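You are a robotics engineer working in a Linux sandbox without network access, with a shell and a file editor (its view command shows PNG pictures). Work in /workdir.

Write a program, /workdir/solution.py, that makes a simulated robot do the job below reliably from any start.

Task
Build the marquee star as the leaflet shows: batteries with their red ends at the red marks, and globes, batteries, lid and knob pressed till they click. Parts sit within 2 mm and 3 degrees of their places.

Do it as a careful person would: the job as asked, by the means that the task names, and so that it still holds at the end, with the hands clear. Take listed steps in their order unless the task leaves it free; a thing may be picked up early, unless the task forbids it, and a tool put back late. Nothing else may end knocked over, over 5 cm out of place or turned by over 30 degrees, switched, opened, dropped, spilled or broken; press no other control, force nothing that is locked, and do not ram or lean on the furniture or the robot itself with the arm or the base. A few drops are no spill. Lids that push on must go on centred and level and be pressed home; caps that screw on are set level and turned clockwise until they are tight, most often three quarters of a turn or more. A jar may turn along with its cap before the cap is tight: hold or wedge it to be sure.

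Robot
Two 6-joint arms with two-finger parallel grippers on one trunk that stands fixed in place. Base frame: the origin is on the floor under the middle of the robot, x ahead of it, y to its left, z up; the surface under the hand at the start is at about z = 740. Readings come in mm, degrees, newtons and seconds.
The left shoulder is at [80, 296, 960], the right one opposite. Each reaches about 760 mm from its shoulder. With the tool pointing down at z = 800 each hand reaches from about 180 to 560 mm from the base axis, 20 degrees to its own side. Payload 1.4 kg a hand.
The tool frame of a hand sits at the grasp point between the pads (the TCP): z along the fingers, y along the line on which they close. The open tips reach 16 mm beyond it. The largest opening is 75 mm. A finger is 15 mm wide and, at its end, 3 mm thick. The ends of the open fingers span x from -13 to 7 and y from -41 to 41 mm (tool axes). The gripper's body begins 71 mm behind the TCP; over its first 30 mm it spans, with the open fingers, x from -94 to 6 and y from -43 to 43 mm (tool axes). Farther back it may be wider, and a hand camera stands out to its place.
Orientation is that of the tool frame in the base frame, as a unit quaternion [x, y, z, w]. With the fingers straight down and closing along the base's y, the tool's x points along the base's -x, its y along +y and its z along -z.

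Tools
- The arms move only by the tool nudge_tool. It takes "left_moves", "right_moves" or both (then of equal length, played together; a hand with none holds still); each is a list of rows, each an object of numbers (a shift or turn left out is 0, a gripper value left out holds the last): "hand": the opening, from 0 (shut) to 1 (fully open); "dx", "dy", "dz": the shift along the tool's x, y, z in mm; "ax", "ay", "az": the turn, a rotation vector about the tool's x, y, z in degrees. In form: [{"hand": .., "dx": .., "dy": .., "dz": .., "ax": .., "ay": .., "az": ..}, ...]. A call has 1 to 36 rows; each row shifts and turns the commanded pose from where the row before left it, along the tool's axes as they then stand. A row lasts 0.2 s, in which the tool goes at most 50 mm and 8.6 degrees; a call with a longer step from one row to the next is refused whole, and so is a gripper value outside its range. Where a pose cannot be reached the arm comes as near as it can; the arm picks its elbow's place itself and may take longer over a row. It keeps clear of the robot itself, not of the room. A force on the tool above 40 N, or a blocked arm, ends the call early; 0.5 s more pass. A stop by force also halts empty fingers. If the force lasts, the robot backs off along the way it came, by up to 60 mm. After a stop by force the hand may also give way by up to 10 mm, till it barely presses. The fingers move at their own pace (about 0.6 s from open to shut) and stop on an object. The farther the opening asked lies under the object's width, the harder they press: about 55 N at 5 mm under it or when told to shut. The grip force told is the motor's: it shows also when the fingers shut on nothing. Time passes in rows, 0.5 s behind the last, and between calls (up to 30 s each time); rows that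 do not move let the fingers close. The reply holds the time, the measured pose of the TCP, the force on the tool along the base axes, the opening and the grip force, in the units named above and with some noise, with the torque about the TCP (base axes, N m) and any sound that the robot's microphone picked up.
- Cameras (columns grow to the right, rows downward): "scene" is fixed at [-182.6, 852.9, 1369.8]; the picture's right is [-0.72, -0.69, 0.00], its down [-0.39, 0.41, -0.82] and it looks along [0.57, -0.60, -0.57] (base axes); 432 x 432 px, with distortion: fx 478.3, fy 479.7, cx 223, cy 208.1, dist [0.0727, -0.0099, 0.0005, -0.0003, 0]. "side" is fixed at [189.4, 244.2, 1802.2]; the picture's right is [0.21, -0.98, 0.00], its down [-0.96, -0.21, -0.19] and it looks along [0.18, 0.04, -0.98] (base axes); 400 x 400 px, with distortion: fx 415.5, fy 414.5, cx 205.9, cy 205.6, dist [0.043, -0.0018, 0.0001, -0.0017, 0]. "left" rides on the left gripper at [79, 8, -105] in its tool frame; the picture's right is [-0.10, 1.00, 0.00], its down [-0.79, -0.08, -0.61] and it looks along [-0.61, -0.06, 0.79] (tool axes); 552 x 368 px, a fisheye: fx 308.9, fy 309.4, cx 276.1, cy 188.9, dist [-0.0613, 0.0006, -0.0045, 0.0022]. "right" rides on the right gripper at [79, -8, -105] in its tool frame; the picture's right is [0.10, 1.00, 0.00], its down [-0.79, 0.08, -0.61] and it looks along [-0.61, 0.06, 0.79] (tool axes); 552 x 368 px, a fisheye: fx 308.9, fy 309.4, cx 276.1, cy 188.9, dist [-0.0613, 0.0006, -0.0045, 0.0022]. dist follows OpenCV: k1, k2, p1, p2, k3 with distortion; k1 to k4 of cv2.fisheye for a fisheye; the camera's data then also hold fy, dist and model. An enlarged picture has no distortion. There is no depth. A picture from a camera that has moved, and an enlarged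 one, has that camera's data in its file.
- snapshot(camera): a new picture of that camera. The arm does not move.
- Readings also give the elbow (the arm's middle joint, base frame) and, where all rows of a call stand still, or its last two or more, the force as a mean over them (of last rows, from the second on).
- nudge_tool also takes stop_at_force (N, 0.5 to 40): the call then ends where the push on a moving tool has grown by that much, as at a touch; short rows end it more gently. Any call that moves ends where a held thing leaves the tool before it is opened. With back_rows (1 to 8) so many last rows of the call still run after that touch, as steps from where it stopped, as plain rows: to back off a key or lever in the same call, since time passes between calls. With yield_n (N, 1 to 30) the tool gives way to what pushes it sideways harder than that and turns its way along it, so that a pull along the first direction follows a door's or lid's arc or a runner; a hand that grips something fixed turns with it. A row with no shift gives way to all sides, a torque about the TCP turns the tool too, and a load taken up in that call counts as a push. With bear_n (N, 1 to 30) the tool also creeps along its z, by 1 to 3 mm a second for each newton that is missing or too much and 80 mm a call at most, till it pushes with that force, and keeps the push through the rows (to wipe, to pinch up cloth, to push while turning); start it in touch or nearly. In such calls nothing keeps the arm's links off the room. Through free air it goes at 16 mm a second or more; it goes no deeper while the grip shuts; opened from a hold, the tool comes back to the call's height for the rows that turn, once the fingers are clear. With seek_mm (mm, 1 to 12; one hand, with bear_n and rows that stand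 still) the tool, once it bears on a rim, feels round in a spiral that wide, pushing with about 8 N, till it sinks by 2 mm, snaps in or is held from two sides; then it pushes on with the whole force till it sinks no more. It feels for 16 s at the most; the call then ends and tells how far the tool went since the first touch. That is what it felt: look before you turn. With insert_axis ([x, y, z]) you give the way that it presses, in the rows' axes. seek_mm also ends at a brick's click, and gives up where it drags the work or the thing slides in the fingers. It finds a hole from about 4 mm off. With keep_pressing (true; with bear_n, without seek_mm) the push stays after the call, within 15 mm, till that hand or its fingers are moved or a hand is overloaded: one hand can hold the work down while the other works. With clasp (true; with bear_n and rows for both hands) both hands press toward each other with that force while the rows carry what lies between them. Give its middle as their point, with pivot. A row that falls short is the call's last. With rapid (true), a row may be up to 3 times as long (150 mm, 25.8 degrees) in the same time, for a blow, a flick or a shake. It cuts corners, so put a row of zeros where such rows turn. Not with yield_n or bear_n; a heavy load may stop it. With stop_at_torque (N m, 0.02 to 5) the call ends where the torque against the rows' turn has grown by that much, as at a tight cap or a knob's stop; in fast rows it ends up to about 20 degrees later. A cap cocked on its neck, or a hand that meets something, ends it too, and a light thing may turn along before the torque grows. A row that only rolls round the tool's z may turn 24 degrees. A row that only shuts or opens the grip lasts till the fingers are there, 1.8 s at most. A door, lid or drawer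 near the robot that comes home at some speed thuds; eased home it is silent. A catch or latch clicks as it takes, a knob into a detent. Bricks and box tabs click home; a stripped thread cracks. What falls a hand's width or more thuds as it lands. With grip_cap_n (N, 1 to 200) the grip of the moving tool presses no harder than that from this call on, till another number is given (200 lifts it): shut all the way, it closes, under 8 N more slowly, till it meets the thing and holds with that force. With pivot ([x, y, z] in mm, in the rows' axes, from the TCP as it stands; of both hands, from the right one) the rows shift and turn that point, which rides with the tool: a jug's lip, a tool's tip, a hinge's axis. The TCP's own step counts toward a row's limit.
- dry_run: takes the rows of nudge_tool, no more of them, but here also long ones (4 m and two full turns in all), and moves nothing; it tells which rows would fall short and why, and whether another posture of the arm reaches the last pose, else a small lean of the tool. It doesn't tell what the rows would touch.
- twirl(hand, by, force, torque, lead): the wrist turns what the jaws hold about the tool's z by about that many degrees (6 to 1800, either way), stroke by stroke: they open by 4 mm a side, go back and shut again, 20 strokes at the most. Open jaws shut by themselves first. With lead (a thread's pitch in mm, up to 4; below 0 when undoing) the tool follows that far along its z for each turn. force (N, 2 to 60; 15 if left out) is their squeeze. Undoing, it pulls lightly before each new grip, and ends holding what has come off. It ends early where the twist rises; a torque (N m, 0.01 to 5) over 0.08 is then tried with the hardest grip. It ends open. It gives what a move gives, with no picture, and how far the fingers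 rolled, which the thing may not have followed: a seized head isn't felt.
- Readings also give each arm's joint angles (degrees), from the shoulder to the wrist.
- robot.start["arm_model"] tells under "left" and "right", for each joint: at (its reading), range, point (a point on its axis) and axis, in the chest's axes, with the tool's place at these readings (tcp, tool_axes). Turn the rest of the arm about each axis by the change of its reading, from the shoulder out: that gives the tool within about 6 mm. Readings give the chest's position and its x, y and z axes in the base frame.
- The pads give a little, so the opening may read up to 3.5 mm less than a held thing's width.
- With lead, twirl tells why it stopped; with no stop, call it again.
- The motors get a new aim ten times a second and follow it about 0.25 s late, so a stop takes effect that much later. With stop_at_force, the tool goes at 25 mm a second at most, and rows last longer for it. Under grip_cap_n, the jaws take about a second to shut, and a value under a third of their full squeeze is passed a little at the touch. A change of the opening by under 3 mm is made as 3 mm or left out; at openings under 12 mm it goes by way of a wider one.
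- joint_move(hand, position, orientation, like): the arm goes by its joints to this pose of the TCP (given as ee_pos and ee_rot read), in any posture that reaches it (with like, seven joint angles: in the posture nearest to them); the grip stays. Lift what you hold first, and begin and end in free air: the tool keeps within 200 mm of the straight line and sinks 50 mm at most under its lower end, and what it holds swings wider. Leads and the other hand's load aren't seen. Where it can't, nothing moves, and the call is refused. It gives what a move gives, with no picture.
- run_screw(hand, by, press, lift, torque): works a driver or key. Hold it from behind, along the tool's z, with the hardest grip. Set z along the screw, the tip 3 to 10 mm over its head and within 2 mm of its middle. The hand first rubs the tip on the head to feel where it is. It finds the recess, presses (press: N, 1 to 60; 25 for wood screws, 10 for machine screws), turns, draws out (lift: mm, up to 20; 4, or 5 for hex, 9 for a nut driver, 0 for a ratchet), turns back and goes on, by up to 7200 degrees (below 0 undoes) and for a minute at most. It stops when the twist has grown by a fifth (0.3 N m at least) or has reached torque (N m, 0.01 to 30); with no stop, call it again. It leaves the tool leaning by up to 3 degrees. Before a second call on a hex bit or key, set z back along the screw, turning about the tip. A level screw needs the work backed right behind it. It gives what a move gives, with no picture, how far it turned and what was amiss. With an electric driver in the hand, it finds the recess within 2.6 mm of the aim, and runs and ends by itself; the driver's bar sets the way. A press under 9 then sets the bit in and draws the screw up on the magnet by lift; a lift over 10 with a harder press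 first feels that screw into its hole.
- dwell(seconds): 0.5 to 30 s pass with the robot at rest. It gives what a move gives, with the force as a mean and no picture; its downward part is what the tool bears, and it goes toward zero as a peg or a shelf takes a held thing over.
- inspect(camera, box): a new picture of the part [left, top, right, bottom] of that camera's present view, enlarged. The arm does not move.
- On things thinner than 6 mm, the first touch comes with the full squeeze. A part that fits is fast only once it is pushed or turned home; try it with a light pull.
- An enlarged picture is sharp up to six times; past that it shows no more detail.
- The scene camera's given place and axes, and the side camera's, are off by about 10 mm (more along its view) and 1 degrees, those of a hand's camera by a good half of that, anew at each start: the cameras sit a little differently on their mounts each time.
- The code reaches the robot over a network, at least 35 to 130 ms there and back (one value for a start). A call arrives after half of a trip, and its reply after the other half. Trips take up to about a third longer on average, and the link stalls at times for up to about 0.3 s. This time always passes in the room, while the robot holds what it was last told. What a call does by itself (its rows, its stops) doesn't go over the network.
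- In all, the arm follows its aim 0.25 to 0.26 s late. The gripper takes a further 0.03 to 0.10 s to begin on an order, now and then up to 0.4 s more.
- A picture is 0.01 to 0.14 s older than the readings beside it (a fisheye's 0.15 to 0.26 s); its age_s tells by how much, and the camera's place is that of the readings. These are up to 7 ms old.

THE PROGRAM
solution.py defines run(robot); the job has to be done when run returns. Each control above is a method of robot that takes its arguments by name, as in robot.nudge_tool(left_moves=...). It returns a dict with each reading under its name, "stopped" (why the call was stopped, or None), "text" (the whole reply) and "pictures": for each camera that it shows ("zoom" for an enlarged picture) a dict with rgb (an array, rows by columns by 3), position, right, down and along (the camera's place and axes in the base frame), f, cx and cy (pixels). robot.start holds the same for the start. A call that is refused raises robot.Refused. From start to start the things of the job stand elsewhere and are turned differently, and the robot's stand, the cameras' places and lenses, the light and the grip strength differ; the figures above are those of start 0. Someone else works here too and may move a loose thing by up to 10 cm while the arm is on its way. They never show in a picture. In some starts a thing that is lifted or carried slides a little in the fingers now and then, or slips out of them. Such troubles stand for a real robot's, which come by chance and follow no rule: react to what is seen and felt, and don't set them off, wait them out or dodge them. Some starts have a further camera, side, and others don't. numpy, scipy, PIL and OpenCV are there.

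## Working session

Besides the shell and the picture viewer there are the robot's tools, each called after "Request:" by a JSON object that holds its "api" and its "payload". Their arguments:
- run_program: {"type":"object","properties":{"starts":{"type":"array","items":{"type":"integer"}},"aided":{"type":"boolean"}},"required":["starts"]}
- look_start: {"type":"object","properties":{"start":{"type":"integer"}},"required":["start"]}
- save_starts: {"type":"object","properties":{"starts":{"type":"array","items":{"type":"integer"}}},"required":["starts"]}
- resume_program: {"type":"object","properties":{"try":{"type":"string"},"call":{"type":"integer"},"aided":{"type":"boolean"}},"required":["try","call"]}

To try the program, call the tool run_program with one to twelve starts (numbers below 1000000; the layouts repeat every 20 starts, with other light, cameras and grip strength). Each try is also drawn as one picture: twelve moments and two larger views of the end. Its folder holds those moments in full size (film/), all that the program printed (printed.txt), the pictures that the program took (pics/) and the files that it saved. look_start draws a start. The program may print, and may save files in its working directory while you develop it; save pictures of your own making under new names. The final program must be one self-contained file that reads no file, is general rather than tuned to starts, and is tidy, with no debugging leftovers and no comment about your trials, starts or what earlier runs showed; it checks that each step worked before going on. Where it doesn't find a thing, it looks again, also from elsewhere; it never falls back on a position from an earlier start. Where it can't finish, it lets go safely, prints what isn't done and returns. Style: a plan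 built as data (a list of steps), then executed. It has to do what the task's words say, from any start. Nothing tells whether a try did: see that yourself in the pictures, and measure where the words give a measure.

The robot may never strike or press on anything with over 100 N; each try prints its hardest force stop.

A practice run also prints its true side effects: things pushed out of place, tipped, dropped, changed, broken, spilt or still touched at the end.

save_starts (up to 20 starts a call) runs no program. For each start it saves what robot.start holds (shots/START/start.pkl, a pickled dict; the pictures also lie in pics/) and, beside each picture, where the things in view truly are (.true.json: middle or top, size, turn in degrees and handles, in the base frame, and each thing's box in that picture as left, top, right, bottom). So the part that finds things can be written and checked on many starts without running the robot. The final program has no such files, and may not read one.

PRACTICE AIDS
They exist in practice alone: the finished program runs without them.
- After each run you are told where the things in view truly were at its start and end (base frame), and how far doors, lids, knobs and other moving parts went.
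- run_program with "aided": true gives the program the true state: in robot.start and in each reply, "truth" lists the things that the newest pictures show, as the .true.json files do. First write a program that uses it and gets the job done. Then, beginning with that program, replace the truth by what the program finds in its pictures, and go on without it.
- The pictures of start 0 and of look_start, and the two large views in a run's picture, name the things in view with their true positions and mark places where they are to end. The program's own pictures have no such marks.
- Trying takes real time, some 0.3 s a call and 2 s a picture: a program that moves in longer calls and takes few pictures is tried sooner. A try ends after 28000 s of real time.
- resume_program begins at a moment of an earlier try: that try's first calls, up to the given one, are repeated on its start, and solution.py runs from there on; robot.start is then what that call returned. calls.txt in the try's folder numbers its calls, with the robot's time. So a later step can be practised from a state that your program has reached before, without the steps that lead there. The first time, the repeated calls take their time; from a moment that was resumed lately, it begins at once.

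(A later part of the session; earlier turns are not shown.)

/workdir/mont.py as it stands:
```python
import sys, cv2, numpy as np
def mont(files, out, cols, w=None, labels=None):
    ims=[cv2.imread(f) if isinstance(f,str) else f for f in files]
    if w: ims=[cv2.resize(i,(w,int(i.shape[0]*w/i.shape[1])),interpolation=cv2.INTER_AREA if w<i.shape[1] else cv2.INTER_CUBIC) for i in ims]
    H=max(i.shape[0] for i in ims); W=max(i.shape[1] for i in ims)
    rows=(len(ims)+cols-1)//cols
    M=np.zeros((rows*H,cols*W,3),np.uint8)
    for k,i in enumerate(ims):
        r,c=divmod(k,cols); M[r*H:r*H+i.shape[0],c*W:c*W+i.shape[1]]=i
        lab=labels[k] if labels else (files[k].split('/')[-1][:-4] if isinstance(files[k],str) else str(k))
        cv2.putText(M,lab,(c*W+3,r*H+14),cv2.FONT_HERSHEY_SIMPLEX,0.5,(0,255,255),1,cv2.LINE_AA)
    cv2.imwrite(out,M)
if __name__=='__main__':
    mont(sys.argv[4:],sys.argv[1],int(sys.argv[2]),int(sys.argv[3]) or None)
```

```bash
cd /workdir && cat dev/m8*.py dev/m4*.py dev/m5*.py
```

```text
# ----------------------------------------------------------------------------
# Finding the things, and learning how the arms err
# ----------------------------------------------------------------------------

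STOCK = {BOARD: 1, LEAFLET: 1, TRAY: 2, LINER: 1, RIM: 1, BATTERY: 3, LID: 1, PINK_GLOBE: 2, WHITE_GLOBE: 3, KNOB: 1,
         SHIRT: 1}
PARTS = [kind for kind in STOCK if len(kind.grasps)]
NEAR_EDGE = 165.0
SEARCH_GRID = np.mgrid[150:700:30, -570:810:30, TABLE:TABLE + 1].reshape(3, -1).T
TIPS = np.array([[0, -OPEN / 2, 14], [0, OPEN / 2, 14]])
BOARD_MARKS = np.array([(*at, 12) for at in (*SOCKETS, *SLOTS, SHAFT, *(polar(100, a) for a in STAR_POINTS))])
ARM_SPREAD = np.array([0.5, 0.7, 0.7, 3.5, 2.0, 2.5, 1.5, 1.5, 1.5, 5, 5, 7, 0.6, 0.6, 0.6])
TILTS, BEARINGS = np.mgrid[0:181:3, 0:360:3].reshape(2, -1)
AXES = Rotation.from_euler('yz', np.c_[TILTS, BEARINGS], degrees=True).apply(UP)
ODDITY = np.where((TILTS > 12) & (TILTS < 72), 9, 0.25 * np.minimum(np.minimum(2 * TILTS, np.abs(TILTS - 90)), 24))
HOME = np.array([0, 12, 87, 75, 95, 10])        # the posture in which an arm's TCP is where it is read


def around(points, margin):
    return np.concatenate([points + margin * step for step in np.r_[np.eye(3), -np.eye(3)]])


def hand_mask(arm):
    """Where the open hand hides the view of its own camera."""
    return cover(arm.lens, hand_bodies(inv(arm.mount), OPEN))


def lookouts(arm, ground):
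    """Joint angles at which the hand is high and free."""
    tools = np.array([pose([*SHOULDERS[arm.name][:2] + polar(reach, bearing), z], rz(bearing + yaw) @ ry(lean) @ DOWN)
                      for reach in (230, 300, 380, 450) for bearing in range(-60, 61, 20) for z in (850, 940)
                      for yaw in (-90, -45, 0, 45, 90) for lean in (15, -10, -35, -60)])
    joints, points = arm.joints_for(tools), hand_points(OPEN)[::3]
    lowest = (tools[:, 2, :3] @ points.T).min(1) + tools[:, 2, 3]
    return joints[(arm.room(joints).min(1) > 5) & (ground.gaps(tools, points, (25,))[0] > 25)
                  & (body_gap(tools, points) > 25) & (lowest > TABLE + 80)]


def sights(arm, joints, points):
    """How well each point is seen from each set of joint angles, from 0 to 1."""
    cameras = arm.tool_at(joints) @ arm.mount
    lines = points - cameras[:, None, :3, 3]
    local, distance = lines @ cameras[:, :3, :3], np.linalg.norm(lines, axis=2)
    pixels = arm.lens.project(local)
    seen = arm.lens.holds(pixels, 15)
    seen[seen] = ~hand_mask(arm)[tuple(pixels[seen].astype(int).T[::-1])]
    steep, central = -lines[..., 2] / distance, local[..., 2] / distance
    return seen * np.minimum(280 / distance, 1) ** 2 * np.clip(3 * steep - 1.3, 0, 1) * np.clip(3 * central - 1.5, 0, 1)


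def calibrate(arms, board):
    """Fit the arms' biases and mounts, and the backboard's place, to what the cameras saw. Gives that place."""
    def errors(x):
        for arm, own in zip(arms, x[3:].reshape(2, -1)):
            read, true = tool_at(arm.name, HOME + np.array([0 * own[:6], own[:6]]))[:, :3, 3]
            yield arm, own[:6], read - true + own[6:9], arm.told_mount @ twist(own[9:])

    def misses(x):
        middle, parts = pose([0, -40, 0]), [x[3:] / np.tile(ARM_SPREAD, 2)]
        back = inv(board @ pose([*x[:2], 0], rz(x[2])) @ middle)
        for arm, bias, shift, mount in errors(x):
            parts += [untwist(back @ pose(shift) @ tool_at(arm.name, readings + bias) @ mount @ seen @ middle)
                      / [0.8, 0.8, 0.8, 0.3, 0.3, 0.2] for readings, seen in arm.sightings]
            parts += [(apply(mount, seen) - TIPS).ravel() / 0.4 for seen in arm.fingertips]
        return np.concatenate(parts)

    result = least_squares(misses, least_squares(misses, np.zeros(33)).x, loss='soft_l1', f_scale=2.0)
    for arm, bias, shift, mount in errors(result.x):
        arm.bias, arm.shift, arm.mount = bias, shift, mount
    note(f'calibration {result.x[3:18]} {result.x[18:]} rms {np.sqrt(np.mean(result.fun ** 2)):.2f}')
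    return board @ pose([*result.x[:2], 0], rz(result.x[2]))


def convincing(kind, fit, expected=False):
    """Whether enough of a thing's outline was seen, well enough and in its colour. Less will do where it is expected."""
    share, length = {SHIRT: (0.38, 2), LEAFLET: (0.7, 1.2), RIM: (0.65, 2), TRAY: (0.85, 2.6),
                     WHITE_GLOBE: (0.76, 3), BATTERY: (0.7, 3.5)}.get(kind, (0.7, 3))
    length -= max(expected, 0.7 * (kind.small and fit.share > 0.9))
    tint = 0.24 if kind is LID else 0.3 if kind.small else 0.6
    return fit.share > share - 0.07 * expected and fit.length > length * kind.radius and fit.hue_miss < tint + 0.15 * expected


def lying(centre, tilt, bearing):
    return pose(centre, rz(bearing) @ ry(tilt))


def levelled(place, height):
    return pose([*place[:2, 3], height], rz(heading(place[:3, 0])))


class Bench:
    """The two arms and what they have found."""

    def __init__(self, robot):
        self.arms, self.things, self.cleared = [Arm(robot, name) for name in SIDES], [], False
        self.lost = []      # the things that are no longer where they were last seen
        self.unsearched = {kind: np.ones(len(SEARCH_GRID)) for kind in STOCK}

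    def found(self, *kinds):
        return [thing for thing in self.things if thing.kind in kinds]

    def seated(self):
        return [thing for thing in self.things if thing.seat is not None]

    def loose(self, kind):
        return [thing for thing in self.found(kind) if thing.seat is None]

    def strays(self, kind):
        return [thing for thing in self.loose(kind) if self.on_board(thing.position)]

    def missing(self, kinds):
        return [kind for kind in kinds if len(self.found(kind)) < STOCK[kind]]

    @property
    def board(self):
        return self.found(BOARD)[0]

    def ground(self):
        """Till the leaflet has been looked for, the far half of the table counts as taken."""
        held = [arm.load[0] for arm in self.arms if arm.load]
        things = [thing for thing in self.things if thing not in held]
        return Ground(things if self.cleared else things + [Thing(FAR_HALF, pose([0, 0, TABLE]))])

    def use(self, arm):
        """Only one arm works at a time; the other waits at its own side."""
        for other in self.arms:
            if other is not arm and np.abs(other.joints - PARKED).max() > 8:
                other.travel(PARKED, self.ground(), OPEN)
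        return arm

    def fit(self, arm, shot, solids, guess, spread, reach, but=(), axes=np.eye(3)):
        others = [t.body for t in self.things if t not in but] + hand_bodies(arm.tool, arm.width)
        fit = Fit(*shot, solids, guess, spread, others, reach, axes)
        if 0.3 < fit.share < 0.8:
            again = Fit(*shot, solids, fit.place, spread, others, reach / 2, axes)
            fit = again if again.support > fit.support else fit
        return fit

    def fit_globe(self, arm, shot, kind, guess, reach, but):
        """First the ball, then the way its neck points, from this picture and what was known before."""
        ball = max((self.fit(arm, shot, kind.solids[:1], shifted(guess, step), [reach, reach, 3, 1, 1, 1], reach, but)
                    for step in around(np.zeros((1, 3)), reach)[[0, 1, 2, 3, 4]] * [1, 1, 0]), key=lambda fit: fit.support)
        centre, (view, camera) = ball.place[:3, 3], shot
        nearer = [t.body for t in self.things if t not in but and t.kind.small
                  and norm(t.position - camera[:3, 3]) < norm(centre - camera[:3, 3])] + hand_bodies(arm.tool, arm.width)
        hidden = cover(view, [(solids, inv(camera) @ place) for solids, place in nearer])
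        necks = neck_evidence(view, apply(inv(camera), centre), kind.solids[0].paint, AXES @ camera[:3, :3], hidden)
        for known in but:
            earlier = 10 * np.exp(16 * (AXES @ known.place[:3, 2] - 1)) if known.necks is None else known.necks
            necks += np.maximum(earlier - earlier.max(), -14)
        best = np.argmax(necks - ODDITY)
        note(f'neck {necks[best]:.1f} tilt {TILTS[best]} bearing {BEARINGS[best]} upright {necks[0]:.1f} rival {(necks - ODDITY)[AXES @ AXES[best] < 0.85].max():.1f}')
        guess = lying(centre, TILTS[best] * (TILTS[best] > 15), BEARINGS[best])
        fit = self.fit(arm, shot, kind.solids, guess, [2, 2, 2, 1, 1, 1], 2, but)
        fit.place, fit.necks = pose(fit.place[:3, 3], guess[:3, :3]), necks
        fit.share = max(fit.share, (fit.share + ball.share) / 2)
        return fit

    def on_tray(self, point):
        return any((np.abs(apply(inv(tray.place), point)[:2]) < (127, 137)).all() for tray in self.found(TRAY))

    def on_board(self, point):
        return Ground([self.board]).under(point) > TABLE + 1

    def level(self, kind, place):
        """The height at which a part's origin rests there."""
        point = place[:3, 3]
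        floor = TABLE + FELT * self.on_tray(point)
        if self.on_board(point):
            floor = Ground([self.board, *self.seated()]).under(point, 3)
        elif kind is LINER and self.on_tray(point):
            return min((floor + 20, floor + 26), key=lambda height: abs(height - point[2]))
        elif kind is BATTERY and self.on_tray(point):
            cradles = [at for holder in self.found(HOLDERS) for at in apply(holder.place, np.c_[CRADLES, [20] * 3])]
            floor += 7 * (not cradles or any(norm(at - point) < 15 for at in cradles))
        return floor + (NECK_END if kind in GLOBES and place[2, 2] > 0.9 else kind.rest)

    def rested(self, kind, place, camera):
        """A place moved along the line of sight to the height at which such a thing would lie there."""
        if kind in FIXTURES:
            return levelled(place, TABLE)
        line = place[:3, 3] - camera[:3, 3]
        return shifted(place, line * (self.level(kind, place) - place[2, 3]) / line[2])

    def fit_resting(self, arm, shot, kind, guess, reach, but=()):
        if kind in GLOBES:
            return self.fit_globe(arm, shot, kind, guess, reach, but)
        height, tilt = {LINER: (4, 4), BATTERY: (4, 2), LEAFLET: (1, 1), SHIRT: (5, 1)}.get(kind, (2, 1))
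        return self.fit(arm, shot, kind.solids, guess, [reach, reach, height, tilt, tilt, 10], reach, but)

    def candidates(self, arm, shot, kind):
        """Places in a whole picture at which a thing of this kind may lie."""
        if kind is LEAFLET:
            return [self.board.place @ pose([0, y, 0], rz(yaw)) for y in range(130, 260, 25) for yaw in (-8, 0, 8)]
        floors = {'table': TABLE}
        if kind not in (*SUPPORTS, SHIRT):
            floors['felt'] = TABLE + FELT + {LINER: 23, BATTERY: 7}.get(kind, 0)
        if kind.small and self.seated():
            floors['gold'] = TABLE + 14
        return [place for backdrop, floor in floors.items() for _, place in
                scan(*shot, kind.solids[:1] if kind in GLOBES else kind.solids, kind.period, floor + kind.rest, backdrop,
                     hand_mask(arm), 14 if kind.small else 4) if place[0, 3] > NEAR_EDGE]

    def taken(self, kind, place, camera):
        """Whether something known already accounts for what is seen at a place."""
        if not kind.small:
            rivals = self.found(kind, *SUPPORTS) if kind in (*SUPPORTS, SHIRT) else self.found(kind)
            return any(norm(t.position - place[:3, 3]) < 170 for t in rivals)
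        rivals = [t for t in self.things if t.kind.small or t.kind in (LEAFLET, SHIRT)]
        bodies = [(t.kind.solids, shifted(t.place, -camera[:3, 3])) for t in rivals]
        marks = [t.position for t in self.things if t.kind.small or t.kind is LINER]
        marks += [] if self.seated() else list(apply(self.board.place, BOARD_MARKS[:9]))
        middle = apply(place, [0, 0, 0 if kind.rest else 8])
        return (cast(bodies, unit(middle - camera[:3, 3])[None])[0] >= 0
                or min(norm((mark - middle)[:2]) for mark in marks) < 13)

    def examine(self, arm, wanted):
        """Take a picture, and check on an enlarged one whatever looks like a thing that is still missing."""
        shot = arm.picture()
        for kind in self.missing(wanted):
            reach, solids = np.clip(kind.radius / 5, 5, 22), kind.solids[:1] if kind in GLOBES else kind.solids
            height = 12 if kind is BOARD and not arm.sightings else 3
            fits = [self.fit(arm, shot, solids, place, [reach, reach, height, height / 4, height / 4, 10], reach)
                    for place in self.candidates(arm, shot, kind) if not self.taken(kind, place, shot[1])]
            tried = []
            for rough in sorted(fits, key=lambda fit: -fit.support):
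                at = rough.place[:3, 3]
                if (rough.share > (0.35 if kind is SHIRT else 0.5) and rough.length > 1.5 * kind.radius and rough.hue_miss < 0.5
                        and len(tried) < 3 and self.missing([kind])
                        and all(norm(at - other) > 10 for other in tried) and not self.taken(kind, rough.place, shot[1])
                        and not self.confirm(arm, kind, rough.place)):
                    tried.append(at)

    def confirm(self, arm, kind, place):
        shot = arm.picture(around(apply(place, kind.points[kind.points[:, 2] < 100]), 14))
        if kind not in FIXTURES:
            place = self.rested(kind, place @ pose(R=ry(90 * (kind in GLOBES))), shot[1])
        guesses = place @ spun((0, 0, 0), (0, 90) if kind is TRAY else [0])
        fit = max((self.fit_resting(arm, shot, kind, guess, np.clip(kind.radius / 10, 4, 14)) for guess in guesses),
                  key=lambda fit: fit.support)
        good = convincing(kind, fit)
        note(f'confirm {kind.name} {good} share {fit.share:.2f} length {fit.length:.0f} hue {fit.hue_miss:.2f} at {fit.place[:3, 3]}', fit=fit)
        if good:
            self.things.append(Thing(kind, self.rested(kind, fit.place, shot[1])))
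            self.things[-1].necks = fit.necks
        return good

    def search(self, wanted, middles, spread, looks):
        """Look from wherever the most is left to see round some middles, till all that is wanted is found."""
        likely = np.exp(-0.5 * (((SEARCH_GRID[:, :2] - np.reshape(middles, (-1, 1, 2))) / spread) ** 2).sum(2)).max(0)
        visited = []
        while self.missing(wanted) and len(visited) < looks:
            options, ground = [], self.ground()
            weights = likely * np.max([self.unsearched[kind] for kind in self.missing(wanted)], 0)
            for arm in self.arms:
                joints = lookouts(arm, ground)
                seen = sights(arm, joints, SEARCH_GRID)
                worth = seen @ weights / (1 + np.abs(joints - arm.joints).max(1) / 500)
                for earlier in (at for who, at in visited if who is arm):
                    worth *= 1 - 0.8 * np.exp(-np.abs(joints - earlier).max(1) / 30)
                options.append((worth.max(), arm, joints[worth.argmax()], seen[worth.argmax()]))
            _, arm, joints, seen = max(options, key=lambda option: option[0])
            self.use(arm).travel(joints, ground, OPEN)
            note(f'look from {arm.name} {arm.tool[:3, 3]} for {[k.name for k in self.missing(wanted)]}')
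            self.examine(arm, wanted)
            for kind in wanted:
                self.unsearched[kind] *= 1 - 0.85 * seen
            visited.append((arm, joints))

    def learn(self, arm):
        """Look at the backboard and the fingertips from several sides to learn where the hand truly is."""
        joints = lookouts(arm, self.ground())
        seen = sights(arm, joints, apply(self.board.place, BOARD_MARKS)).mean(1)
        joints, apart = joints[seen > 0.5 * seen.max()], 1e3 * seen[seen > 0.5 * seen.max()] / seen.max()
        for _ in range(11):
            goal = joints[apart.argmax()]
            apart = np.minimum(apart, np.linalg.norm((joints - goal) * [1, 1, 1, 1, 1, 0.5], axis=1))
            self.use(arm).approach(arm.tool_at(goal), 9, self.ground(), OPEN)
            doubt = (30, 16, 10)[min(len(arm.sightings), 2)]
            shot = arm.picture(around(apply(self.board.place, BOARD_MARKS), doubt + 10))
            fit = max((self.fit(arm, shot, BOARD.solids, shifted(self.board.place, step), [30, 30, 30, 4, 4, 4], doubt,
                                [self.board]) for step in around(np.zeros((1, 3)), doubt / 3)), key=lambda f: f.support)
            note(f'board from {arm.name}: share {fit.share:.2f} length {fit.length:.0f} off {untwist(inv(self.board.place) @ fit.place)}', fit=fit)
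            if fit.share < 0.7 or fit.length < 450:
                continue
            arm.sightings.append((arm.readings, inv(arm.camera) @ fit.place))
            if len(arm.sightings) > 1 and len(arm.fingertips) < 2:
                arm.fingertips += self.fingertips(arm)
            self.board.place = calibrate(self.arms, self.board.place)
            if len(arm.sightings) >= 6 and arm.fingertips:
                return
        raise Trouble(f'the {arm.name} camera gets no clear view of the backboard and the fingertips')

    def fingertips(self, arm):
        """Where the open fingertips are in the camera's frame; nothing if they don't stand out."""
        solids = [Solid(s.points + [0, side * arm.width / 2, 0], s.paint, s.traced)
                  for side in (-1, 1) for s in FINGERS[side]]
        shot, others = arm.picture(around(apply(arm.tool, TIPS), 16)), [t.body for t in self.things]
        fit = max((Fit(*shot, solids, arm.tool @ pose(step), [8, 8, 8, 1, 1, 2], others, 10, arm.tool[:3, :3])
                   for step in around(np.zeros((1, 3)), 4)), key=lambda f: f.support)
        note(f'fingertips share {fit.share:.2f} length {fit.length:.0f} {untwist(inv(arm.tool) @ fit.place)}', fit=fit)
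        return [apply(inv(arm.camera) @ fit.place, TIPS)] if fit.share > 0.8 else []

    def survey(self):
        for arm in self.arms:
            if self.missing([BOARD]):
                self.examine(arm, [BOARD])
        self.search([BOARD], (400, 150), (200, 250), 8)
        if self.missing([BOARD]):
            raise Trouble('the backboard is not in sight')
        for arm in self.arms:
            self.learn(arm)
        self.search([LEAFLET], apply(self.board.place, [0, 190, 0])[:2], (40, 170), 5)
        self.cleared = True
        self.search([TRAY], self.board.position[:2], (120, 420), 10)
        trays = np.array([tray.position[:2] for tray in self.found(TRAY)])
        self.search(PARTS, trays if len(trays) else self.board.position[:2], (110, 130), 10)
        self.furnish()

    def furnish(self):
        """The holders lie in the tray that has the batteries; a shirt matters only near a part off the trays."""
        batteries = np.array([thing.position[:2] for thing in self.found(BATTERY)]).reshape(-1, 1, 2)
        for place in (tray.place @ twin for tray in self.found(TRAY) for twin in TRAY.twins):
            cradles = apply(place, [(*at, 0) for at in CRADLES])[:, :2]
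            if (np.linalg.norm(batteries - cradles, axis=2) < 10).sum() >= 2:
                self.things.append(Thing(HOLDERS, place))
        for tray in self.found(TRAY):
            if any(norm(tray.position - rim.position) < 60 for rim in self.found(RIM)):
                self.things.append(Thing(STAND, tray.place))
        strays = [part.position[:2] for part in self.things if part.kind.small and not self.on_tray(part.position)]
        if strays:
            self.search([SHIRT], max(strays, key=lambda at: norm(at - self.board.position[:2])), (120, 120), 1)


# ----------------------------------------------------------------------------
# The things of the job and the hand (mm)
# ----------------------------------------------------------------------------

TABLE = 740.0
WORKTOP = np.array([[-60.0, -700.0], [850.0, 850.0]])
FELT = 6.0
SOCKETS = [polar(54, a) for a in STAR_POINTS]
SLOTS = [(-14, y) for y in (-109, -127, -145)]
SHAFT = (45.9, -126.8)
BALL, NECK, NECK_END = 12.3, 8.9, 17.6
CRADLES = [(-60, y) for y in (-99, -55, -11)]


def backboard():
    """x across the star, y toward its top point; the battery box lies below the star, its red marks toward +x."""
    solids = star(108.3, 57.4, 4.7, 5, 'board') + star(99.7, 52.9, 5, 11.4, 'board')
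    solids += [prism([(-56, -70), (64, -70), (64, -155), (62.5, -158.4), (59, -159.8), (-51, -159.8), (-54.5, -158.4),
                      (-56, -155)], 4.7, 5, 'board'),
               block((-50, 50), (-71, -40), (4.7, 5), 'board')]
    for at in SOCKETS:
        solids += [lathe([(5.8, 11.4), (5.8, 19.8), (4.7, 21.8)], 'black', pose([*at, 0])),
                   lathe([(2.26, 21), (2.26, 24.2)], 'lamp', pose([*at, 0]))]
    xs, ys = np.array([-48.9, 20.9]), np.array([-155.2, -98.5])
    solids.append(block(xs, ys, (5, 7.6), 'black'))
    for end, inward in enumerate((1, -1)):
        solids += [block((xs[end], xs[end] + 8.9 * inward), ys, (5, 16), 'black'),
                   block(xs, (ys[end], ys[end] + 2.9 * inward), (5, 16), 'black'),
                   block(xs, (-127 + 8 * inward, -127 + 10 * inward), (5, 14), 'black', False)]
    for _, y in SLOTS:
        solids += [block((-6.1, 6.2), (y - 5.2, y + 5.2), (7, 7.7), 'red'),
                   block((-19, -11), (y - 5, y + 5), (12.5, 12.8), 'black', False)]
        solids += [block((x - dx, x + dx), (y - dy, y + dy), (7, 7.75), 'white')
                   for x, dx, dy in ((0, 3.1, 0.6), (0, 0.6, 3.1), (-30.4, 3, 0.6))]
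    return solids + [lathe([(7.9, 5), (7.9, 11.2)], 'black', pose([*SHAFT, 0])),
                     lathe([(3, 11), (3, 18), (2, 20)], 'black', pose([*SHAFT, 0]), False)]


def tray():
    """The inner walls lie in shade, so the dark felt seems to reach up to the top of the frame."""
    solids = [block((-124, 124), (-134, 134), (0, FELT), 'felt', False)]
    for k in (-1, 1):
        solids += [block((124 * k, 130 * k), (-140, 140), (11.9, 12), 'table'),
                   block((-130, 130), (134 * k, 140 * k), (11.9, 12), 'table'),
                   block((124 * k, 125 * k), (-134, 134), (FELT, 11.9), 'felt', False),
                   block((-124, 124), (134 * k, 135 * k), (FELT, 11.9), 'felt', False)]
    return solids


def holders():
    """The pegs for the globes and the cradles for the batteries, in their tray's frame."""
    pegs = [lathe([(4.5, FELT), (4.5, 11)], 'felt', pose([x, y, 0]))
            for x, y in ((-70, 95), (0, 95), (70, 95), (-35, 40), (35, 40))]
    return pegs + [block((x + dx - 3, x + dx + 3), (y + 7.5 * k, y + 11.5 * k), (FELT, 18), 'wood')
                   for x, y in CRADLES for dx in (-14, 14) for k in (-1, 1)]


def stand():
    """The block on which the liner lies, in the middle of its tray."""
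    return [block((-18, 18), (-18, 18), (FELT, 26), 'wood')]


def liner():
    holes = [lathe([(7.6, 2), (7.6, 2.55)], 'black', pose([*at, 0]), False) for at in SOCKETS]
    return star(99.4, 52.6, 0, 2.5, 'gold') + holes + [lathe([(12, 2.5), (12, 17), (10.8, 18.5)], 'pink')]


def rim():
    return [prism([polar(107.8, a), polar(57.3, a + k), polar(53.8, a + k), polar(101.3, a)], 0, 26, 'teal')
            for a in STAR_POINTS for k in (-36, 36)]


def globe(paint):
    return [Ball(BALL, paint), lathe([(NECK, -6), (NECK, -NECK_END)], paint)]


def battery():
    along = pose(R=ry(90))
    return [lathe([(7.1, -25), (7.1, 9.8)], 'white', along), lathe([(7.1, 9.8), (7.1, 23.5)], 'red', along),
            lathe([(2.6, 23.5), (2.6, 25)], 'steel', along, False)]


def lid():
    return [block((-35, 35), (-28.5, 28.5), (0, 8.3), 'black'), block((-13, 13), (-3, 3), (8, 18), 'black')]


def knob():
    return [lathe([(9, 0), (9, 14.7), (7.7, 16)], 'pink')]


def leaflet():
    return [Solid([(x, y, z) for x in (-210, 210) for y, z in ((0, 0), (3, 0), (134, 265), (137, 265))], 'paper')]


def shirt():
    return [block((-92, 92), (-112, 112), (0, 42), 'mint')]


# The hand in the tool's frame, as sections: z, the ends in x and the ends in y (a finger's from its pad).
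FINGER = [(16.1, -7.1, 6.5, -0.15, 2.3), (-5, -25.5, 6.5, 0.3, 6.2), (-30, -53, 6.5, 0, 16), (-44, -94, 6.5, 0, 25),
          (-65, -94, 6.5, 0, 25)]
PALM = [(-52, -94, 8, -45, 45), (-100, -94, 8, -45, 45)]
WRIST = [(-100, -88, 0, -44, 44), (-270, -88, 0, -44, 44)]
CAMERA = [(-96, 82, 92, -24, 24), (-117, 60, 109, -24, 24), (-140, 0, 92, -24, 24)]


def tapered(sections, side=1, traced=False):
    rings = [[(x, side * y, z) for x in (x0, x1) for y in (y0, y1)] for z, x0, x1, y0, y1 in sections]
    return [Solid(a + b, 'hand', traced and a is rings[0]) for a, b in zip(rings, rings[1:])]


def lattice(sections, spacing, side=1):
    """Points on the skin of a tapered body."""
    points = []
    for a, b in itertools.pairwise(np.array(sections, float)):
        for z, x0, x1, y0, y1 in np.linspace(a, b, int(np.abs(b - a).max() / spacing) + 2):
            xs, ys = (np.linspace(u, v, int((v - u) / (2 * spacing)) + 2) for u, v in ((x0, x1), (y0, y1)))
            points += [(x, side * y, z) for x in xs for y in ys if x in (x0, x1) or y in (y0, y1)]
    return np.unique(points, axis=0)


FINGERS = {side: tapered(FINGER, side, True) for side in (-1, 1)}
FINGER_POINTS = {side: np.r_[lattice(FINGER[:2], 4, side), lattice(FINGER[1:4], 10, side)] for side in (-1, 1)}
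BODY = tapered(PALM)
BODY_POINTS = np.r_[lattice(PALM, 25), lattice(WRIST, 45), lattice(CAMERA, 20)]
SIGHT_LINE = np.linspace([79, 0, -105], [12, 0, 20], 16)


def hand_bodies(tool, width):
    return [(FINGERS[side], tool @ pose([0, side * width / 2, 0])) for side in (-1, 1)] + [(BODY, tool)]


def hand_points(width):
    return np.concatenate([FINGER_POINTS[side] + [0, side * width / 2, 0] for side in (-1, 1)] + [BODY_POINTS])


# ----------------------------------------------------------------------------
# Kinematics, for one set of joint angles or for many at once
# ----------------------------------------------------------------------------

SIDES = {'left': -1, 'right': 1}
SHOULDERS = {name: np.array([60.0, -300.0 * side, 960.0]) for name, side in SIDES.items()}
JOINT_LIMITS = np.array([[-120, -30, 24, -86, 15, -114], [120, 115, 165, 86, 165, 114]], float)
SHOULDER_OFFSET, UPPER_ARM, WRIST_LINK = 20.0, 264.0, 74.0
FOREARM, FOREARM_BEND = np.hypot(245, 60), np.arctan2(60, 245)
WRIST_TO_TOOL = np.array([44.0, 0.0, 166.3])


def tool_at(name, joints):
    side, q = SIDES[name], np.radians(joints).T
    yaw, forearm, pitch = side * q[0], q[1] + q[2] - FOREARM_BEND, q[1] + q[2] + q[3] - np.pi
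    out = SHOULDER_OFFSET + UPPER_ARM * np.sin(q[1]) + FOREARM * np.sin(forearm) - WRIST_LINK * np.sin(pitch)
    up = UPPER_ARM * np.cos(q[1]) + FOREARM * np.cos(forearm) - WRIST_LINK * np.cos(pitch)
    wrist = Rotation.from_euler('YXZ', np.stack([pitch, side * (np.pi / 2 - q[4]), -side * q[5]], -1))
    T = np.zeros((*np.shape(yaw), 4, 4))
    T[..., :3, :3] = (Rotation.from_rotvec(np.multiply.outer(yaw, UP)) * wrist).as_matrix() @ DOWN
    T[..., :3, 3] = SHOULDERS[name] + np.stack([out * np.cos(yaw), out * np.sin(yaw), up], -1)
    T[..., :3, 3] += T[..., :3, :3] @ WRIST_TO_TOOL
    T[..., 3, 3] = 1
    return T


def joints_for(name, T):
    """Beyond its reach the arm comes out stretched, which lies outside the joint limits."""
    side, R = SIDES[name], T[..., :3, :3]
    x, y, z = (T[..., :3, 3] - R @ WRIST_TO_TOOL - SHOULDERS[name]).T
    yaw = np.arctan2(y, x)
    M = Rotation.from_rotvec(np.multiply.outer(-yaw, UP)).as_matrix() @ R @ DOWN
    pitch, roll = np.arctan2(M[..., 0, 2], M[..., 2, 2]), -np.arcsin(np.clip(M[..., 1, 2], -1, 1))
    spin = np.arctan2(M[..., 1, 0], M[..., 1, 1])
    out, up = np.hypot(x, y) - SHOULDER_OFFSET + WRIST_LINK * np.sin(pitch), z + WRIST_LINK * np.cos(pitch)
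    elbow = np.arccos(np.clip((out ** 2 + up ** 2 - UPPER_ARM ** 2 - FOREARM ** 2) / (2 * UPPER_ARM * FOREARM), -1, 1))
    second = np.arctan2(out, up) - np.arctan2(FOREARM * np.sin(elbow), UPPER_ARM + FOREARM * np.cos(elbow))
    third = elbow + FOREARM_BEND
    return np.degrees(np.stack([side * yaw, second, third, pitch + np.pi - second - third,
                                np.pi / 2 - side * roll, -side * spin], -1))


def jacobian(name, joints, point=(0, 0, 0)):
    """The shift (mm) of a point that rides with the tool for a degree of each joint."""
    nudged = joints[..., None, :] + 0.01 * np.eye(7, 6)
    points = (tool_at(name, nudged.reshape(-1, 6)) @ [*point, 1])[:, :3].reshape(*nudged.shape[:-1], 3)
    return (points[..., :6, :] - points[..., 6:, :]).swapaxes(-1, -2) / 0.01


def sag(joints):
    """What the links droop beyond the motors' readings under their own weight (degrees)."""
    q = np.radians(joints)
    return np.multiply.outer(np.sin(q[..., 1]), [0, 0.57, 0, 0, 0, 0]) + np.multiply.outer(
        np.sin(q[..., 1:4].sum(-1)), [0, 0, 0.3, 0.8, 0, 0])


def raised(T, height):
    return shifted(T, height * UP)
```

```bash
cd /workdir && cat lg.sh tr.sh; awk '/DONE 9|D9/{f=1} f' runs/030_start16/out.txt | cut -c1-230 | head -60; echo; grep -n "lower battery" runs/030_start33/out.txt | head
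```

```text
#!/bin/bash
# lg.sh run [from-pattern] 
sed -n "/${2:-.}/,\$p" runs/$1/out.txt | cut -c1-${3:-150} | grep -v "^ *File\|^    [a-z~]\|^ *~"
#!/bin/bash
# tr.sh run : troubles in short
for d in runs/$1*; do echo "== $d"; grep -v "^ *[0-9]* *[0-9.]* \(  \|[a-zL]\|CHECK\)" $d/out.txt | grep -v "yaw.*axis\|^ *File\|^    \|^$\|heard: snap$\|REPLY stops so far[^/]*$\|heard: snap . stops\|Traceback\|first touch" | sed 's/^ *\([0-9]*\) *[0-9.]* DONE \([0-9]*\).*/D\2@\1/' | cut -c1-${2:-170} | uniq -c | sed 's/^ *1 //' | tr '\n' '|' ; echo; done
 402  970.4 DONE 9 lower battery
 403  971.5 CHECKPOINT c10
 403  971.5 LEG battery lid: left cost 7.1 last False w 26 take [407.79 773.22 766.81] z [ 0.06  0.53 -0.85] put [433.89 263.13 766.33] z [ 0.29 -0.51 -0.81]
 405  978.9 sight lid share 0.56 length 216 off [-8.59  1.88  0.61  0.52  2.29  2.98] at [400.54 781.94 740.19] axis [0.01 0.06 1.  ] error -0.2 hue 0.28 [f119]
battery lid: the lid is not where it was
 407  978.9 confirm lid False share 0.58 length 221 hue 0.08 at [216.72 802.58 743.63] [f120]
 408  978.9 confirm lid False share 0.49 length 229 hue 0.21 at [296.29 792.54 739.6 ] [f121]
 409  978.9 confirm lid False share 0.45 length 215 hue 0.22 at [435.66 789.72 740.7 ] [f122]
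 410  983.3 look from left [284.04 690.56 843.82] for ['lid']
 412  983.3 confirm lid False share 0.58 length 195 hue 0.28 at [306.93 786.76 740.06] [f123]
 413  983.3 confirm lid False share 0.58 length 195 hue 0.29 at [306.92 786.7  740.08] [f124]
 414  983.3 confirm lid False share 0.52 length 235 hue 0.25 at [402.99 786.26 740.49] [f125]
 415  988.8 look from left [281.97 689.55 934.83] for ['lid']
 417  992.9 look from left [284.15 693.43 858.38] for ['lid']
 419  992.9 confirm lid False share 0.49 length 179 hue 0.07 at [280.96 278.88 771.41] [f126]
 420  992.9 confirm lid False share 0.31 length 194 hue 0.13 at [443.34 531.01 746.68] [f127]
 421  992.9 confirm lid False share 0.31 length 161 hue 0.13 at [439.25 542.76 746.18] [f128]
 422  997.5 look from left [405.16 587.45 855.55] for ['lid']
 424  997.5 confirm lid True share 0.75 length 249 hue 0.17 at [481.79 784.4  743.37] [f129]
 424  997.5 LEG battery lid: left cost inf last True w 6 take [483.06 779.4  764.67] z [ 0.01  0.59 -0.81] put [219.13 183.4  780.93] z [ 0.03 -0.58 -0.81]
battery lid: no hand can get at the lid
 426  997.5 confirm lid True share 0.76 length 247 hue 0.17 at [481.37 783.89 744.34] [f130]
 426  997.5 LEG battery lid: left cost inf last True w 6 take [483.16 779.49 764.66] z [ 0.01  0.59 -0.8 ] put [219.13 183.4  780.93] z [ 0.03 -0.58 -0.81]
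battery lid: no hand can get at the lid
 428  997.5 confirm lid True share 0.76 length 249 hue 0.17 at [481.87 784.45 743.35] [f131]
 428  997.5 LEG battery lid: left cost inf last True w 6 take [483.13 779.45 764.67] z [ 0.01  0.59 -0.81] put [219.13 183.4  780.93] z [ 0.03 -0.58 -0.81]
battery lid: no hand can get at the lid
 430  997.5 confirm lid True share 0.75 length 249 hue 0.17 at [481.91 784.47 743.37] [f132]
 430  997.5 LEG battery lid: left cost inf last True w 6 take [483.17 779.48 764.67] z [ 0.01  0.59 -0.81] put [219.13 183.4  780.93] z [ 0.03 -0.58 -0.81]
battery lid: no hand can get at the lid
 432  997.5 confirm lid True share 0.75 length 247 hue 0.17 at [481.45 783.94 744.39] [f133]
 432  997.5 LEG battery lid: left cost inf last True w 6 take [483.24 779.57 764.66] z [ 0.01  0.59 -0.8 ] put [219.13 183.4  780.93] z [ 0.03 -0.58 -0.81]
battery lid: no hand can get at the lid
 434  997.5 confirm lid True share 0.75 length 246 hue 0.17 at [481.52 783.97 744.35] [f134]
 434  997.5 LEG battery lid: left cost inf last True w 6 take [483.28 779.6  764.66] z [ 0.01  0.59 -0.81] put [219.13 183.4  780.93] z [ 0.03 -0.58 -0.81]
battery lid: no hand can get at the lid
 436  997.5 confirm lid True share 0.75 length 250 hue 0.17 at [482.03 784.52 743.43] [f135]
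 436  997.5 LEG battery lid: left cost inf last True w 6 take [483.3  779.59 764.67] z [ 0.01  0.59 -0.81] put [219.13 183.4  780.93] z [ 0.03 -0.58 -0.81]
battery lid: no hand can get at the lid
 438  997.5 confirm lid True share 0.77 length 249 hue 0.17 at [482.05 784.53 743.48] [f136]
 438  997.5 LEG battery lid: left cost inf last True w 6 take [483.33 779.62 764.67] z [ 0.01  0.59 -0.81] put [219.13 183.4  780.93] z [ 0.03 -0.58 -0.81]
battery lid: no hand can get at the lid
 440  997.5 confirm lid True share 0.76 length 250 hue 0.17 at [482.12 784.57 743.44] [f137]
 440  997.5 LEG battery lid: left cost inf last True w 6 take [483.37 779.65 764.68] z [ 0.01  0.59 -0.81] put [219.13 183.4  780.93] z [ 0.03 -0.58 -0.81]
battery lid: no hand can get at the lid
 442  997.5 confirm lid True share 0.76 length 249 hue 0.18 at [482.03 784.53 743.69] [f138]
 442  997.5 LEG battery lid: left cost inf last True w 6 take [483.49 779.72 764.66] z [ 0.01  0.59 -0.8 ] put [219.13 183.4  780.93] z [ 0.03 -0.58 -0.81]
battery lid: no hand can get at the lid
 444  997.5 confirm lid True share 0.76 length 249 hue 0.17 at [482.07 784.56 743.7 ] [f139]
 444  997.5 LEG battery lid: left cost inf last True w 6 take [483.51 779.76 764.66] z [ 0.01  0.59 -0.81] put [219.13 183.4  780.93] z [ 0.03 -0.58 -0.81]
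battery lid: no hand can get at the lid
 446  997.5 confirm lid True share 0.76 length 249 hue 0.18 at [482.18 784.62 743.59] [f140]
 446  997.5 LEG battery lid: left cost inf last True w 6 take [483.53 779.76 764.66] z [ 0.01  0.59 -0.81] put [219.13 183.4  780.93] z [ 0.03 -0.58 -0.81]
battery lid: no hand can get at the lid
 448  997.5 confirm lid True share 0.76 length 250 hue 0.17 at [482.24 784.63 743.6 ] [f141]
 448  997.5 LEG battery lid: left cost inf last True w 6 take [483.57 779.8  764.67] z [ 0.01  0.59 -0.81] put [219.13 183.4  780.93] z [ 0.03 -0.58 -0.81]
battery lid: no hand can get at the lid
 450  997.5 confirm lid True share 0.75 length 249 hue 0.18 at [482.27 784.67 743.6 ] [f142]
 450  997.5 LEG battery lid: left cost inf last True w 6 take [483.6  779.83 764.67] z [ 0.01  0.59 -0.81] put [219.13 183.4  780.93] z [ 0.03 -0.58 -0.81]
battery lid: no hand can get at the lid

460: 448 1059.7 LEG lower battery: right cost 9.0 last False w 50.0 take [382.88 -73.03 772.1 ] z [-0. -0. -1.] put [306.   58.  759.1] z [ 0.  0. -1.]
472: 461 1092.5 LEG lower battery: left cost 5.2 last True w 50.0 take [307.35  56.67 760.8 ] z [-0.18  0.1  -0.98] put [206.18 184.14 777.1 ] z [-0.22 -0.01 -0.98]
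489:lower battery: the backboard is not where it was
495:lower battery: the backboard is not where it was
499:lower battery: the backboard is not where it was
503:lower battery: the backboard is not where it was
505: 500 1176.9 LEG lower battery: left cost 5.1 last True w 50.0 take [206.88 183.02 776.98] z [-0.32 -0.   -0.95] put [208.19 183.77 775.82] z [-0.31 -0.   -0.95]
520:lower battery: the backboard is not where it was
526:lower battery: the backboard is not where it was
530:lower battery: the backboard is not where it was
```

```bash
cd /workdir && grep -n "confirm lid\|look from" runs/030_start16/out.txt | head -30 | cut -c1-200; sed -n 470,545p runs/030_start33/out.txt | cut -c1-200; cat fm.py
```

```text
32:  36  103.3 look from left [438.02 303.36 942.19] for ['leaflet']
34:  39  106.6 look from left [363.71 299.98 852.51] for ['tray']
37:  43  109.7 look from left [344.72 403.27 854.25] for ['liner', 'rim', 'battery', 'lid', 'pink globe', 'white globe', 'knob']
40:  47  109.7 confirm lid True share 0.74 length 203 hue 0.18 at [409.64 781.61 738.78] [f025]
47:  52  126.5 look from right [ 291.42 -107.67  854.29] for ['battery', 'pink globe', 'white globe', 'knob']
64:  65  144.7 look from left [350.34 542.96 853.19] for ['battery', 'pink globe', 'white globe']
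67:  69  159.0 look from right [ 339.16 -194.07  852.27] for ['battery', 'pink globe', 'white globe']
72:  74  175.7 look from left [404.63   9.26 858.01] for ['battery', 'white globe']
76:  78  186.0 look from left [406.66 586.94 930.23] for ['shirt']
422: 407  978.9 confirm lid False share 0.58 length 221 hue 0.08 at [216.72 802.58 743.63] [f120]
423: 408  978.9 confirm lid False share 0.49 length 229 hue 0.21 at [296.29 792.54 739.6 ] [f121]
424: 409  978.9 confirm lid False share 0.45 length 215 hue 0.22 at [435.66 789.72 740.7 ] [f122]
425: 410  983.3 look from left [284.04 690.56 843.82] for ['lid']
426: 412  983.3 confirm lid False share 0.58 length 195 hue 0.28 at [306.93 786.76 740.06] [f123]
427: 413  983.3 confirm lid False share 0.58 length 195 hue 0.29 at [306.92 786.7  740.08] [f124]
428: 414  983.3 confirm lid False share 0.52 length 235 hue 0.25 at [402.99 786.26 740.49] [f125]
429: 415  988.8 look from left [281.97 689.55 934.83] for ['lid']
430: 417  992.9 look from left [284.15 693.43 858.38] for ['lid']
431: 419  992.9 confirm lid False share 0.49 length 179 hue 0.07 at [280.96 278.88 771.41] [f126]
432: 420  992.9 confirm lid False share 0.31 length 194 hue 0.13 at [443.34 531.01 746.68] [f127]
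433: 421  992.9 confirm lid False share 0.31 length 161 hue 0.13 at [439.25 542.76 746.18] [f128]
434: 422  997.5 look from left [405.16 587.45 855.55] for ['lid']
435: 424  997.5 confirm lid True share 0.75 length 249 hue 0.17 at [481.79 784.4  743.37] [f129]
438: 426  997.5 confirm lid True share 0.76 length 247 hue 0.17 at [481.37 783.89 744.34] [f130]
441: 428  997.5 confirm lid True share 0.76 length 249 hue 0.17 at [481.87 784.45 743.35] [f131]
444: 430  997.5 confirm lid True share 0.75 length 249 hue 0.17 at [481.91 784.47 743.37] [f132]
447: 432  997.5 confirm lid True share 0.75 length 247 hue 0.17 at [481.45 783.94 744.39] [f133]
450: 434  997.5 confirm lid True share 0.75 length 246 hue 0.17 at [481.52 783.97 744.35] [f134]
453: 436  997.5 confirm lid True share 0.75 length 250 hue 0.17 at [482.03 784.52 743.43] [f135]
456: 438  997.5 confirm lid True share 0.77 length 249 hue 0.17 at [482.05 784.53 743.48] [f136]
 459 1088.1    touch 0.4 force [-0.8 -2.6  4.9]
 459 1088.1 set down miss [-1.18  0.1  -1.4 ] force [-0.8 -2.6  4.9]
 461 1092.5 LEG lower battery: left cost 5.2 last True w 50.0 take [307.35  56.67 760.8 ] z [-0.18  0.1  -0.98] put [206.18 184.14 777.1 ] z [-0.22 -0.01 -0.98]
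 464 1104.6 sight battery share 0.88 length 139 off [ 2.06  0.59  4.    0.26 -0.46 -0.26] at [304.31  56.02 751.11] axis [0.   0.01 1.  ] error -4.0 hue 0.22 [f143]
 464 1104.6 sight battery share 0.88 length 137 off [ 2.08  0.57  0.02  0.4  -0.72 -0.38] at [304.28  56.01 747.12] axis [0.   0.02 1.  ] error -0.0 hue 0.22 [f144]
 464 1104.6 take changes by [-0.46 -1.93 -0.11  0.63 -0.4   0.52] cost 3.6
 465 1108.1    settle 0 [-0.93  0.28  0.49] turn 0.38
 466 1109.9 gripped width 49.3 for 50.0 miss [-1.23  0.46 -0.36] force [-1.18  1.31  1.42]
 467 1112.5 lifted width 49.3 force [ 1.2 -1.1 -1.1]
 469 1116.5 board share 0.83 length 797 off [ 0.64 -0.75 -0.45 -0.51 -0.31 -0.12] [f145]
 470 1116.5 held battery share 0.81 length 72 off [ 0.46  0.73  0.16  1.61 -0.46  0.11] in tool [-1.72 -0.46 13.97] [f146]
 470 1116.5 put changes by [ 0.31 -0.16  8.14 -0.58  1.97  0.36] cost 5.3 miss [ 2.6   0.1  46.38] turn 2.0 lead [-0.16 -0.18  0.  ]
 471 1120.4    settle 0 [-1.1   0.77  0.71] turn 0.21
 472 1122.9    settle 1 [-0.55 -0.42  1.16] turn 0.26
 473 1122.9 held battery share 0.88 length 90 off [-0.02  0.01  0.01 -0.02  0.05 -0.02] in tool [-1.72 -0.45 13.95] [f147]
 473 1122.9 put changes by [ 0.01 -0.    0.02  0.05 -0.02 -0.  ] cost 5.3 miss [-0.54 -0.4  13.68] turn 0.3 lead [-0.16 -0.18  0.  ]
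 474 1124.5 down miss [ 0.1  -0.48  8.45] force [-0.1  0.1  0. ]
 478 1132.1 board share 0.55 length 1303 off [-0.37  1.45 -0.21 -0.1  -0.35  0.16] [f148]
 479 1132.1 board widely share 0.57 length 1234 off [-0.18  0.84  0.39  0.09 -0.22  0.25] [f149]
lower battery: the backboard is not where it was
 481 1137.9 board share 0.56 length 1974 off [-2.22  1.58  0.69 -0.21 -0.2   0.46] [f150]
 482 1137.9 board widely share 0.70 length 2157 off [-2.62  1.14  0.15 -0.47  0.08  0.46] [f151]
 485 1144.8 board share 0.79 length 1985 off [-0.74  2.05  0.09 -0.3  -0.66  0.27] [f152]
 487 1149.4 board share 0.56 length 1276 off [ 0.42 -0.55 -0.27 -0.11 -0.39 -0.2 ] [f153]
 488 1149.4 board widely share 0.56 length 1250 off [ 0.85 -1.18  0.3   0.09 -0.23 -0.25] [f154]
lower battery: the backboard is not where it was
 490 1155.3 board share 0.72 length 2449 off [-0.82 -0.99 -0.73 -0.4   0.13  0.33] [f155]
 492 1160.3 board share 0.55 length 1343 off [ 1.18  0.67 -0.13 -0.   -0.46 -0.51] [f156]
 493 1160.3 board widely share 0.53 length 1260 off [ 1.29  0.05  0.4   0.14 -0.17 -0.39] [f157]
lower battery: the backboard is not where it was
 495 1166.2 board share 0.72 length 2485 off [-0.26  0.24 -0.72 -0.37  0.22  0.03] [f158]
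 497 1171.1 board share 0.56 length 1297 off [ 1.93 -0.04 -0.1  -0.1  -0.44 -0.62] [f159]
 498 1171.1 board widely share 0.56 length 1180 off [ 2.41 -0.57  0.51  0.23 -0.38 -0.72] [f160]
lower battery: the backboard is not where it was
 500 1176.9 board share 0.72 length 2478 off [ 0.35  0.21 -0.69 -0.27  0.17 -0.14] [f161]
 500 1176.9 LEG lower battery: left cost 5.1 last True w 50.0 take [206.88 183.02 776.98] z [-0.32 -0.   -0.95] put [208.19 183.77 775.82] z [-0.31 -0.   -0.95]
 502 1183.0 sight battery share 0.98 length 138 off [-0.61 -0.36  0.07  0.06  0.18 -0.01] at [202.06 183.6  763.79] axis [ 0.01 -0.    1.  ] error 0.0 hue 0.17 [f162]
 502 1183.0 take changes by [ 0.38  0.57  0.04 -0.17 -0.06 -0.05] cost 4.3
 503 1186.5    settle 0 [-0.22 -0.18 -0.38] turn 0.15
 504 1188.3 gripped width 49.0 for 50.0 miss [-0.04  0.18 -0.93] force [ 0.35 -0.14  1.25]
 505 1190.9 lifted width 49.0 force [ 0.4  0.6 -0.5]
 507 1193.7 board share 0.85 length 726 off [ 1.75 -1.31 -0.05 -0.41 -0.19 -0.54] [f163]
 508 1193.7 held battery share 0.97 length 87 off [ 0.29 -0.09 -0.59 -0.09  0.5   0.2 ] in tool [-0.19 -0.26 14.16] [f164]
 508 1193.7 put changes by [-0.79 -0.06  6.97  0.7  -0.03  0.92] cost 4.8 miss [ 1.67  0.44 45.76] turn 1.0 lead [-0.16 -0.19  0.  ]
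 509 1197.4    settle 0 [ 0.48 -0.3   0.95] turn 0.13
 510 1197.4 held battery share 0.92 length 79 off [ 0.03 -0.03  0.    0.12  0.18  0.11] in tool [-0.16 -0.29 14.17] [f165]
 510 1197.4 put changes by [-0.06  0.06 -0.    0.14  0.12  0.16] cost 4.9 miss [ 0.47 -0.31 13.45] turn 0.3 lead [-0.16 -0.19  0.  ]
 511 1198.9 down miss [ 1.13 -0.21  8.41] force [-0.4 -0.4  0.7]
 515 1206.6 board share 0.57 length 1333 off [-0.35  1.25 -0.19 -0.04 -0.38  0.11] [f166]
 516 1206.6 board widely share 0.56 length 1198 off [-0.23  0.53  0.42  0.1  -0.12  0.2 ] [f167]
lower battery: the backboard is not where it was
 518 1212.5 board share 0.56 length 1995 off [-2.47  1.28  0.7  -0.21 -0.21  0.59] [f168]
 519 1212.5 board widely share 0.69 length 2151 off [-2.76  0.86  0.17 -0.4  -0.    0.56] [f169]
 521 1216.7 board share 0.73 length 2398 off [-1.86  1.49  0.51 -0.42 -0.55  0.2 ] [f170]
 523 1222.0 board share 0.56 length 1283 off [ 1.44  0.01 -0.25 -0.04 -0.4  -0.09] [f171]
 524 1222.0 board widely share 0.56 length 1199 off [ 1.67 -0.8   0.28 -0.04 -0.17 -0.1 ] [f172]
lower battery: the backboard is not where it was
 526 1227.8 board share 0.73 length 2499 off [-0.03 -0.53 -0.52 -0.39  0.18  0.46] [f173]
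 528 1232.7 board share 0.52 length 1328 off [ 1.18  0.34 -0.47 -0.15 -0.5  -0.5 ] [f174]
 529 1232.7 board widely share 0.52 length 1186 off [ 1.43 -0.36  0.27  0.09 -0.31 -0.48] [f175]
lower battery: the backboard is not where it was
 531 1238.3 board share 0.72 length 2471 off [ 0.1   0.07 -0.53 -0.39  0.12 -0.05] [f176]
 533 1243.2 board share 0.57 length 1329 off [ 1.19  0.31 -0.25 -0.08 -0.39 -0.44] [f177]
 534 1243.2 board widely share 0.60 length 1186 off [ 1.49 -0.3   0.31  0.12 -0.24 -0.41] [f178]
lower battery: the backboard is not where it was
 536 1249.1 board share 0.72 length 2508 off [-0.11  0.15 -0.57 -0.36  0.12  0.06] [f179]
 537 1249.1 board widely share 0.77 length 2650 off [ 0.38  0.31 -0.16 -0.15  0.02  0.03] [f180]
 537 1249.1 LEG lower battery: left cost 4.8 last True w 50.0 take [207.95 183.08 777.16] z [-0.31 -0.   -0.95] put [208.09 183.61 776.15] z [-0.31 -0.   -0.95]
 539 1256.7 sight battery share 0.98 length 130 off [-0.51 -0.24 -0.24  0.01 -1.18 -0.49] at [203.36 183.55 763.62] axis [0.   0.02 1.  ] error 0.0 hue 0.18 [f181]
 539 1256.7 take changes by [ 0.16  0.75  0.3   0.97 -0.01  0.83] cost 4.8
 540 1260.2    settle 0 [ 0.8  -0.22 -0.21] turn 0.27
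 541 1262.0 gripped width 49.0 for 50.0 miss [-0.05  0.25 -0.83] force [ 0.77 -0.16  1.37]
 542 1264.6 lifted width 49.0 force [-0.2  0.3 -1.6]
 544 1267.4 board share 0.86 length 787 off [ 1.6  -1.4   0.14 -0.37 -0.2  -0.67] [f182]
 545 1267.4 held battery share 0.97 length 95 off [ 0.42  0.6  -0.65 -0.72 -0.25 -0.05] in tool [ 0.05 -0.39 14.48] [f183]
 545 1267.4 put changes by [-0.9   0.37  6.93 -0.   -0.55  0.44] cost 4.6 miss [ 1.49 -0.33 46.02] turn 0.7 lead [-0.16 -0.19  0.  ]
import sys,cv2,numpy as np
from mont import mont
ims=[cv2.imread(f'runs/{sys.argv[1]}/f{int(n):03d}.jpg') for n in sys.argv[2:]]
W=520; ims=[cv2.resize(i,(W,int(W*i.shape[0]/i.shape[1]))) for i in ims]; H=max(i.shape[0] for i in ims)
ims=[np.pad(i,((0,H-i.shape[0]),(0,0),(0,0))) for i in ims]; c=3 if len(ims)>4 else 2
while len(ims)%c: ims.append(0*ims[0])
cv2.imwrite('v/a.png',np.vstack([np.hstack(ims[i:i+c]) for i in range(0,len(ims),c)]))
```

```bash
cd /workdir && python3 fm.py 030_start16 25 119 129 120 && cp v/a.png v/b.png && python3 fm.py 030_start33 148 149 150 151 152 155
```

```text
(no output)
```

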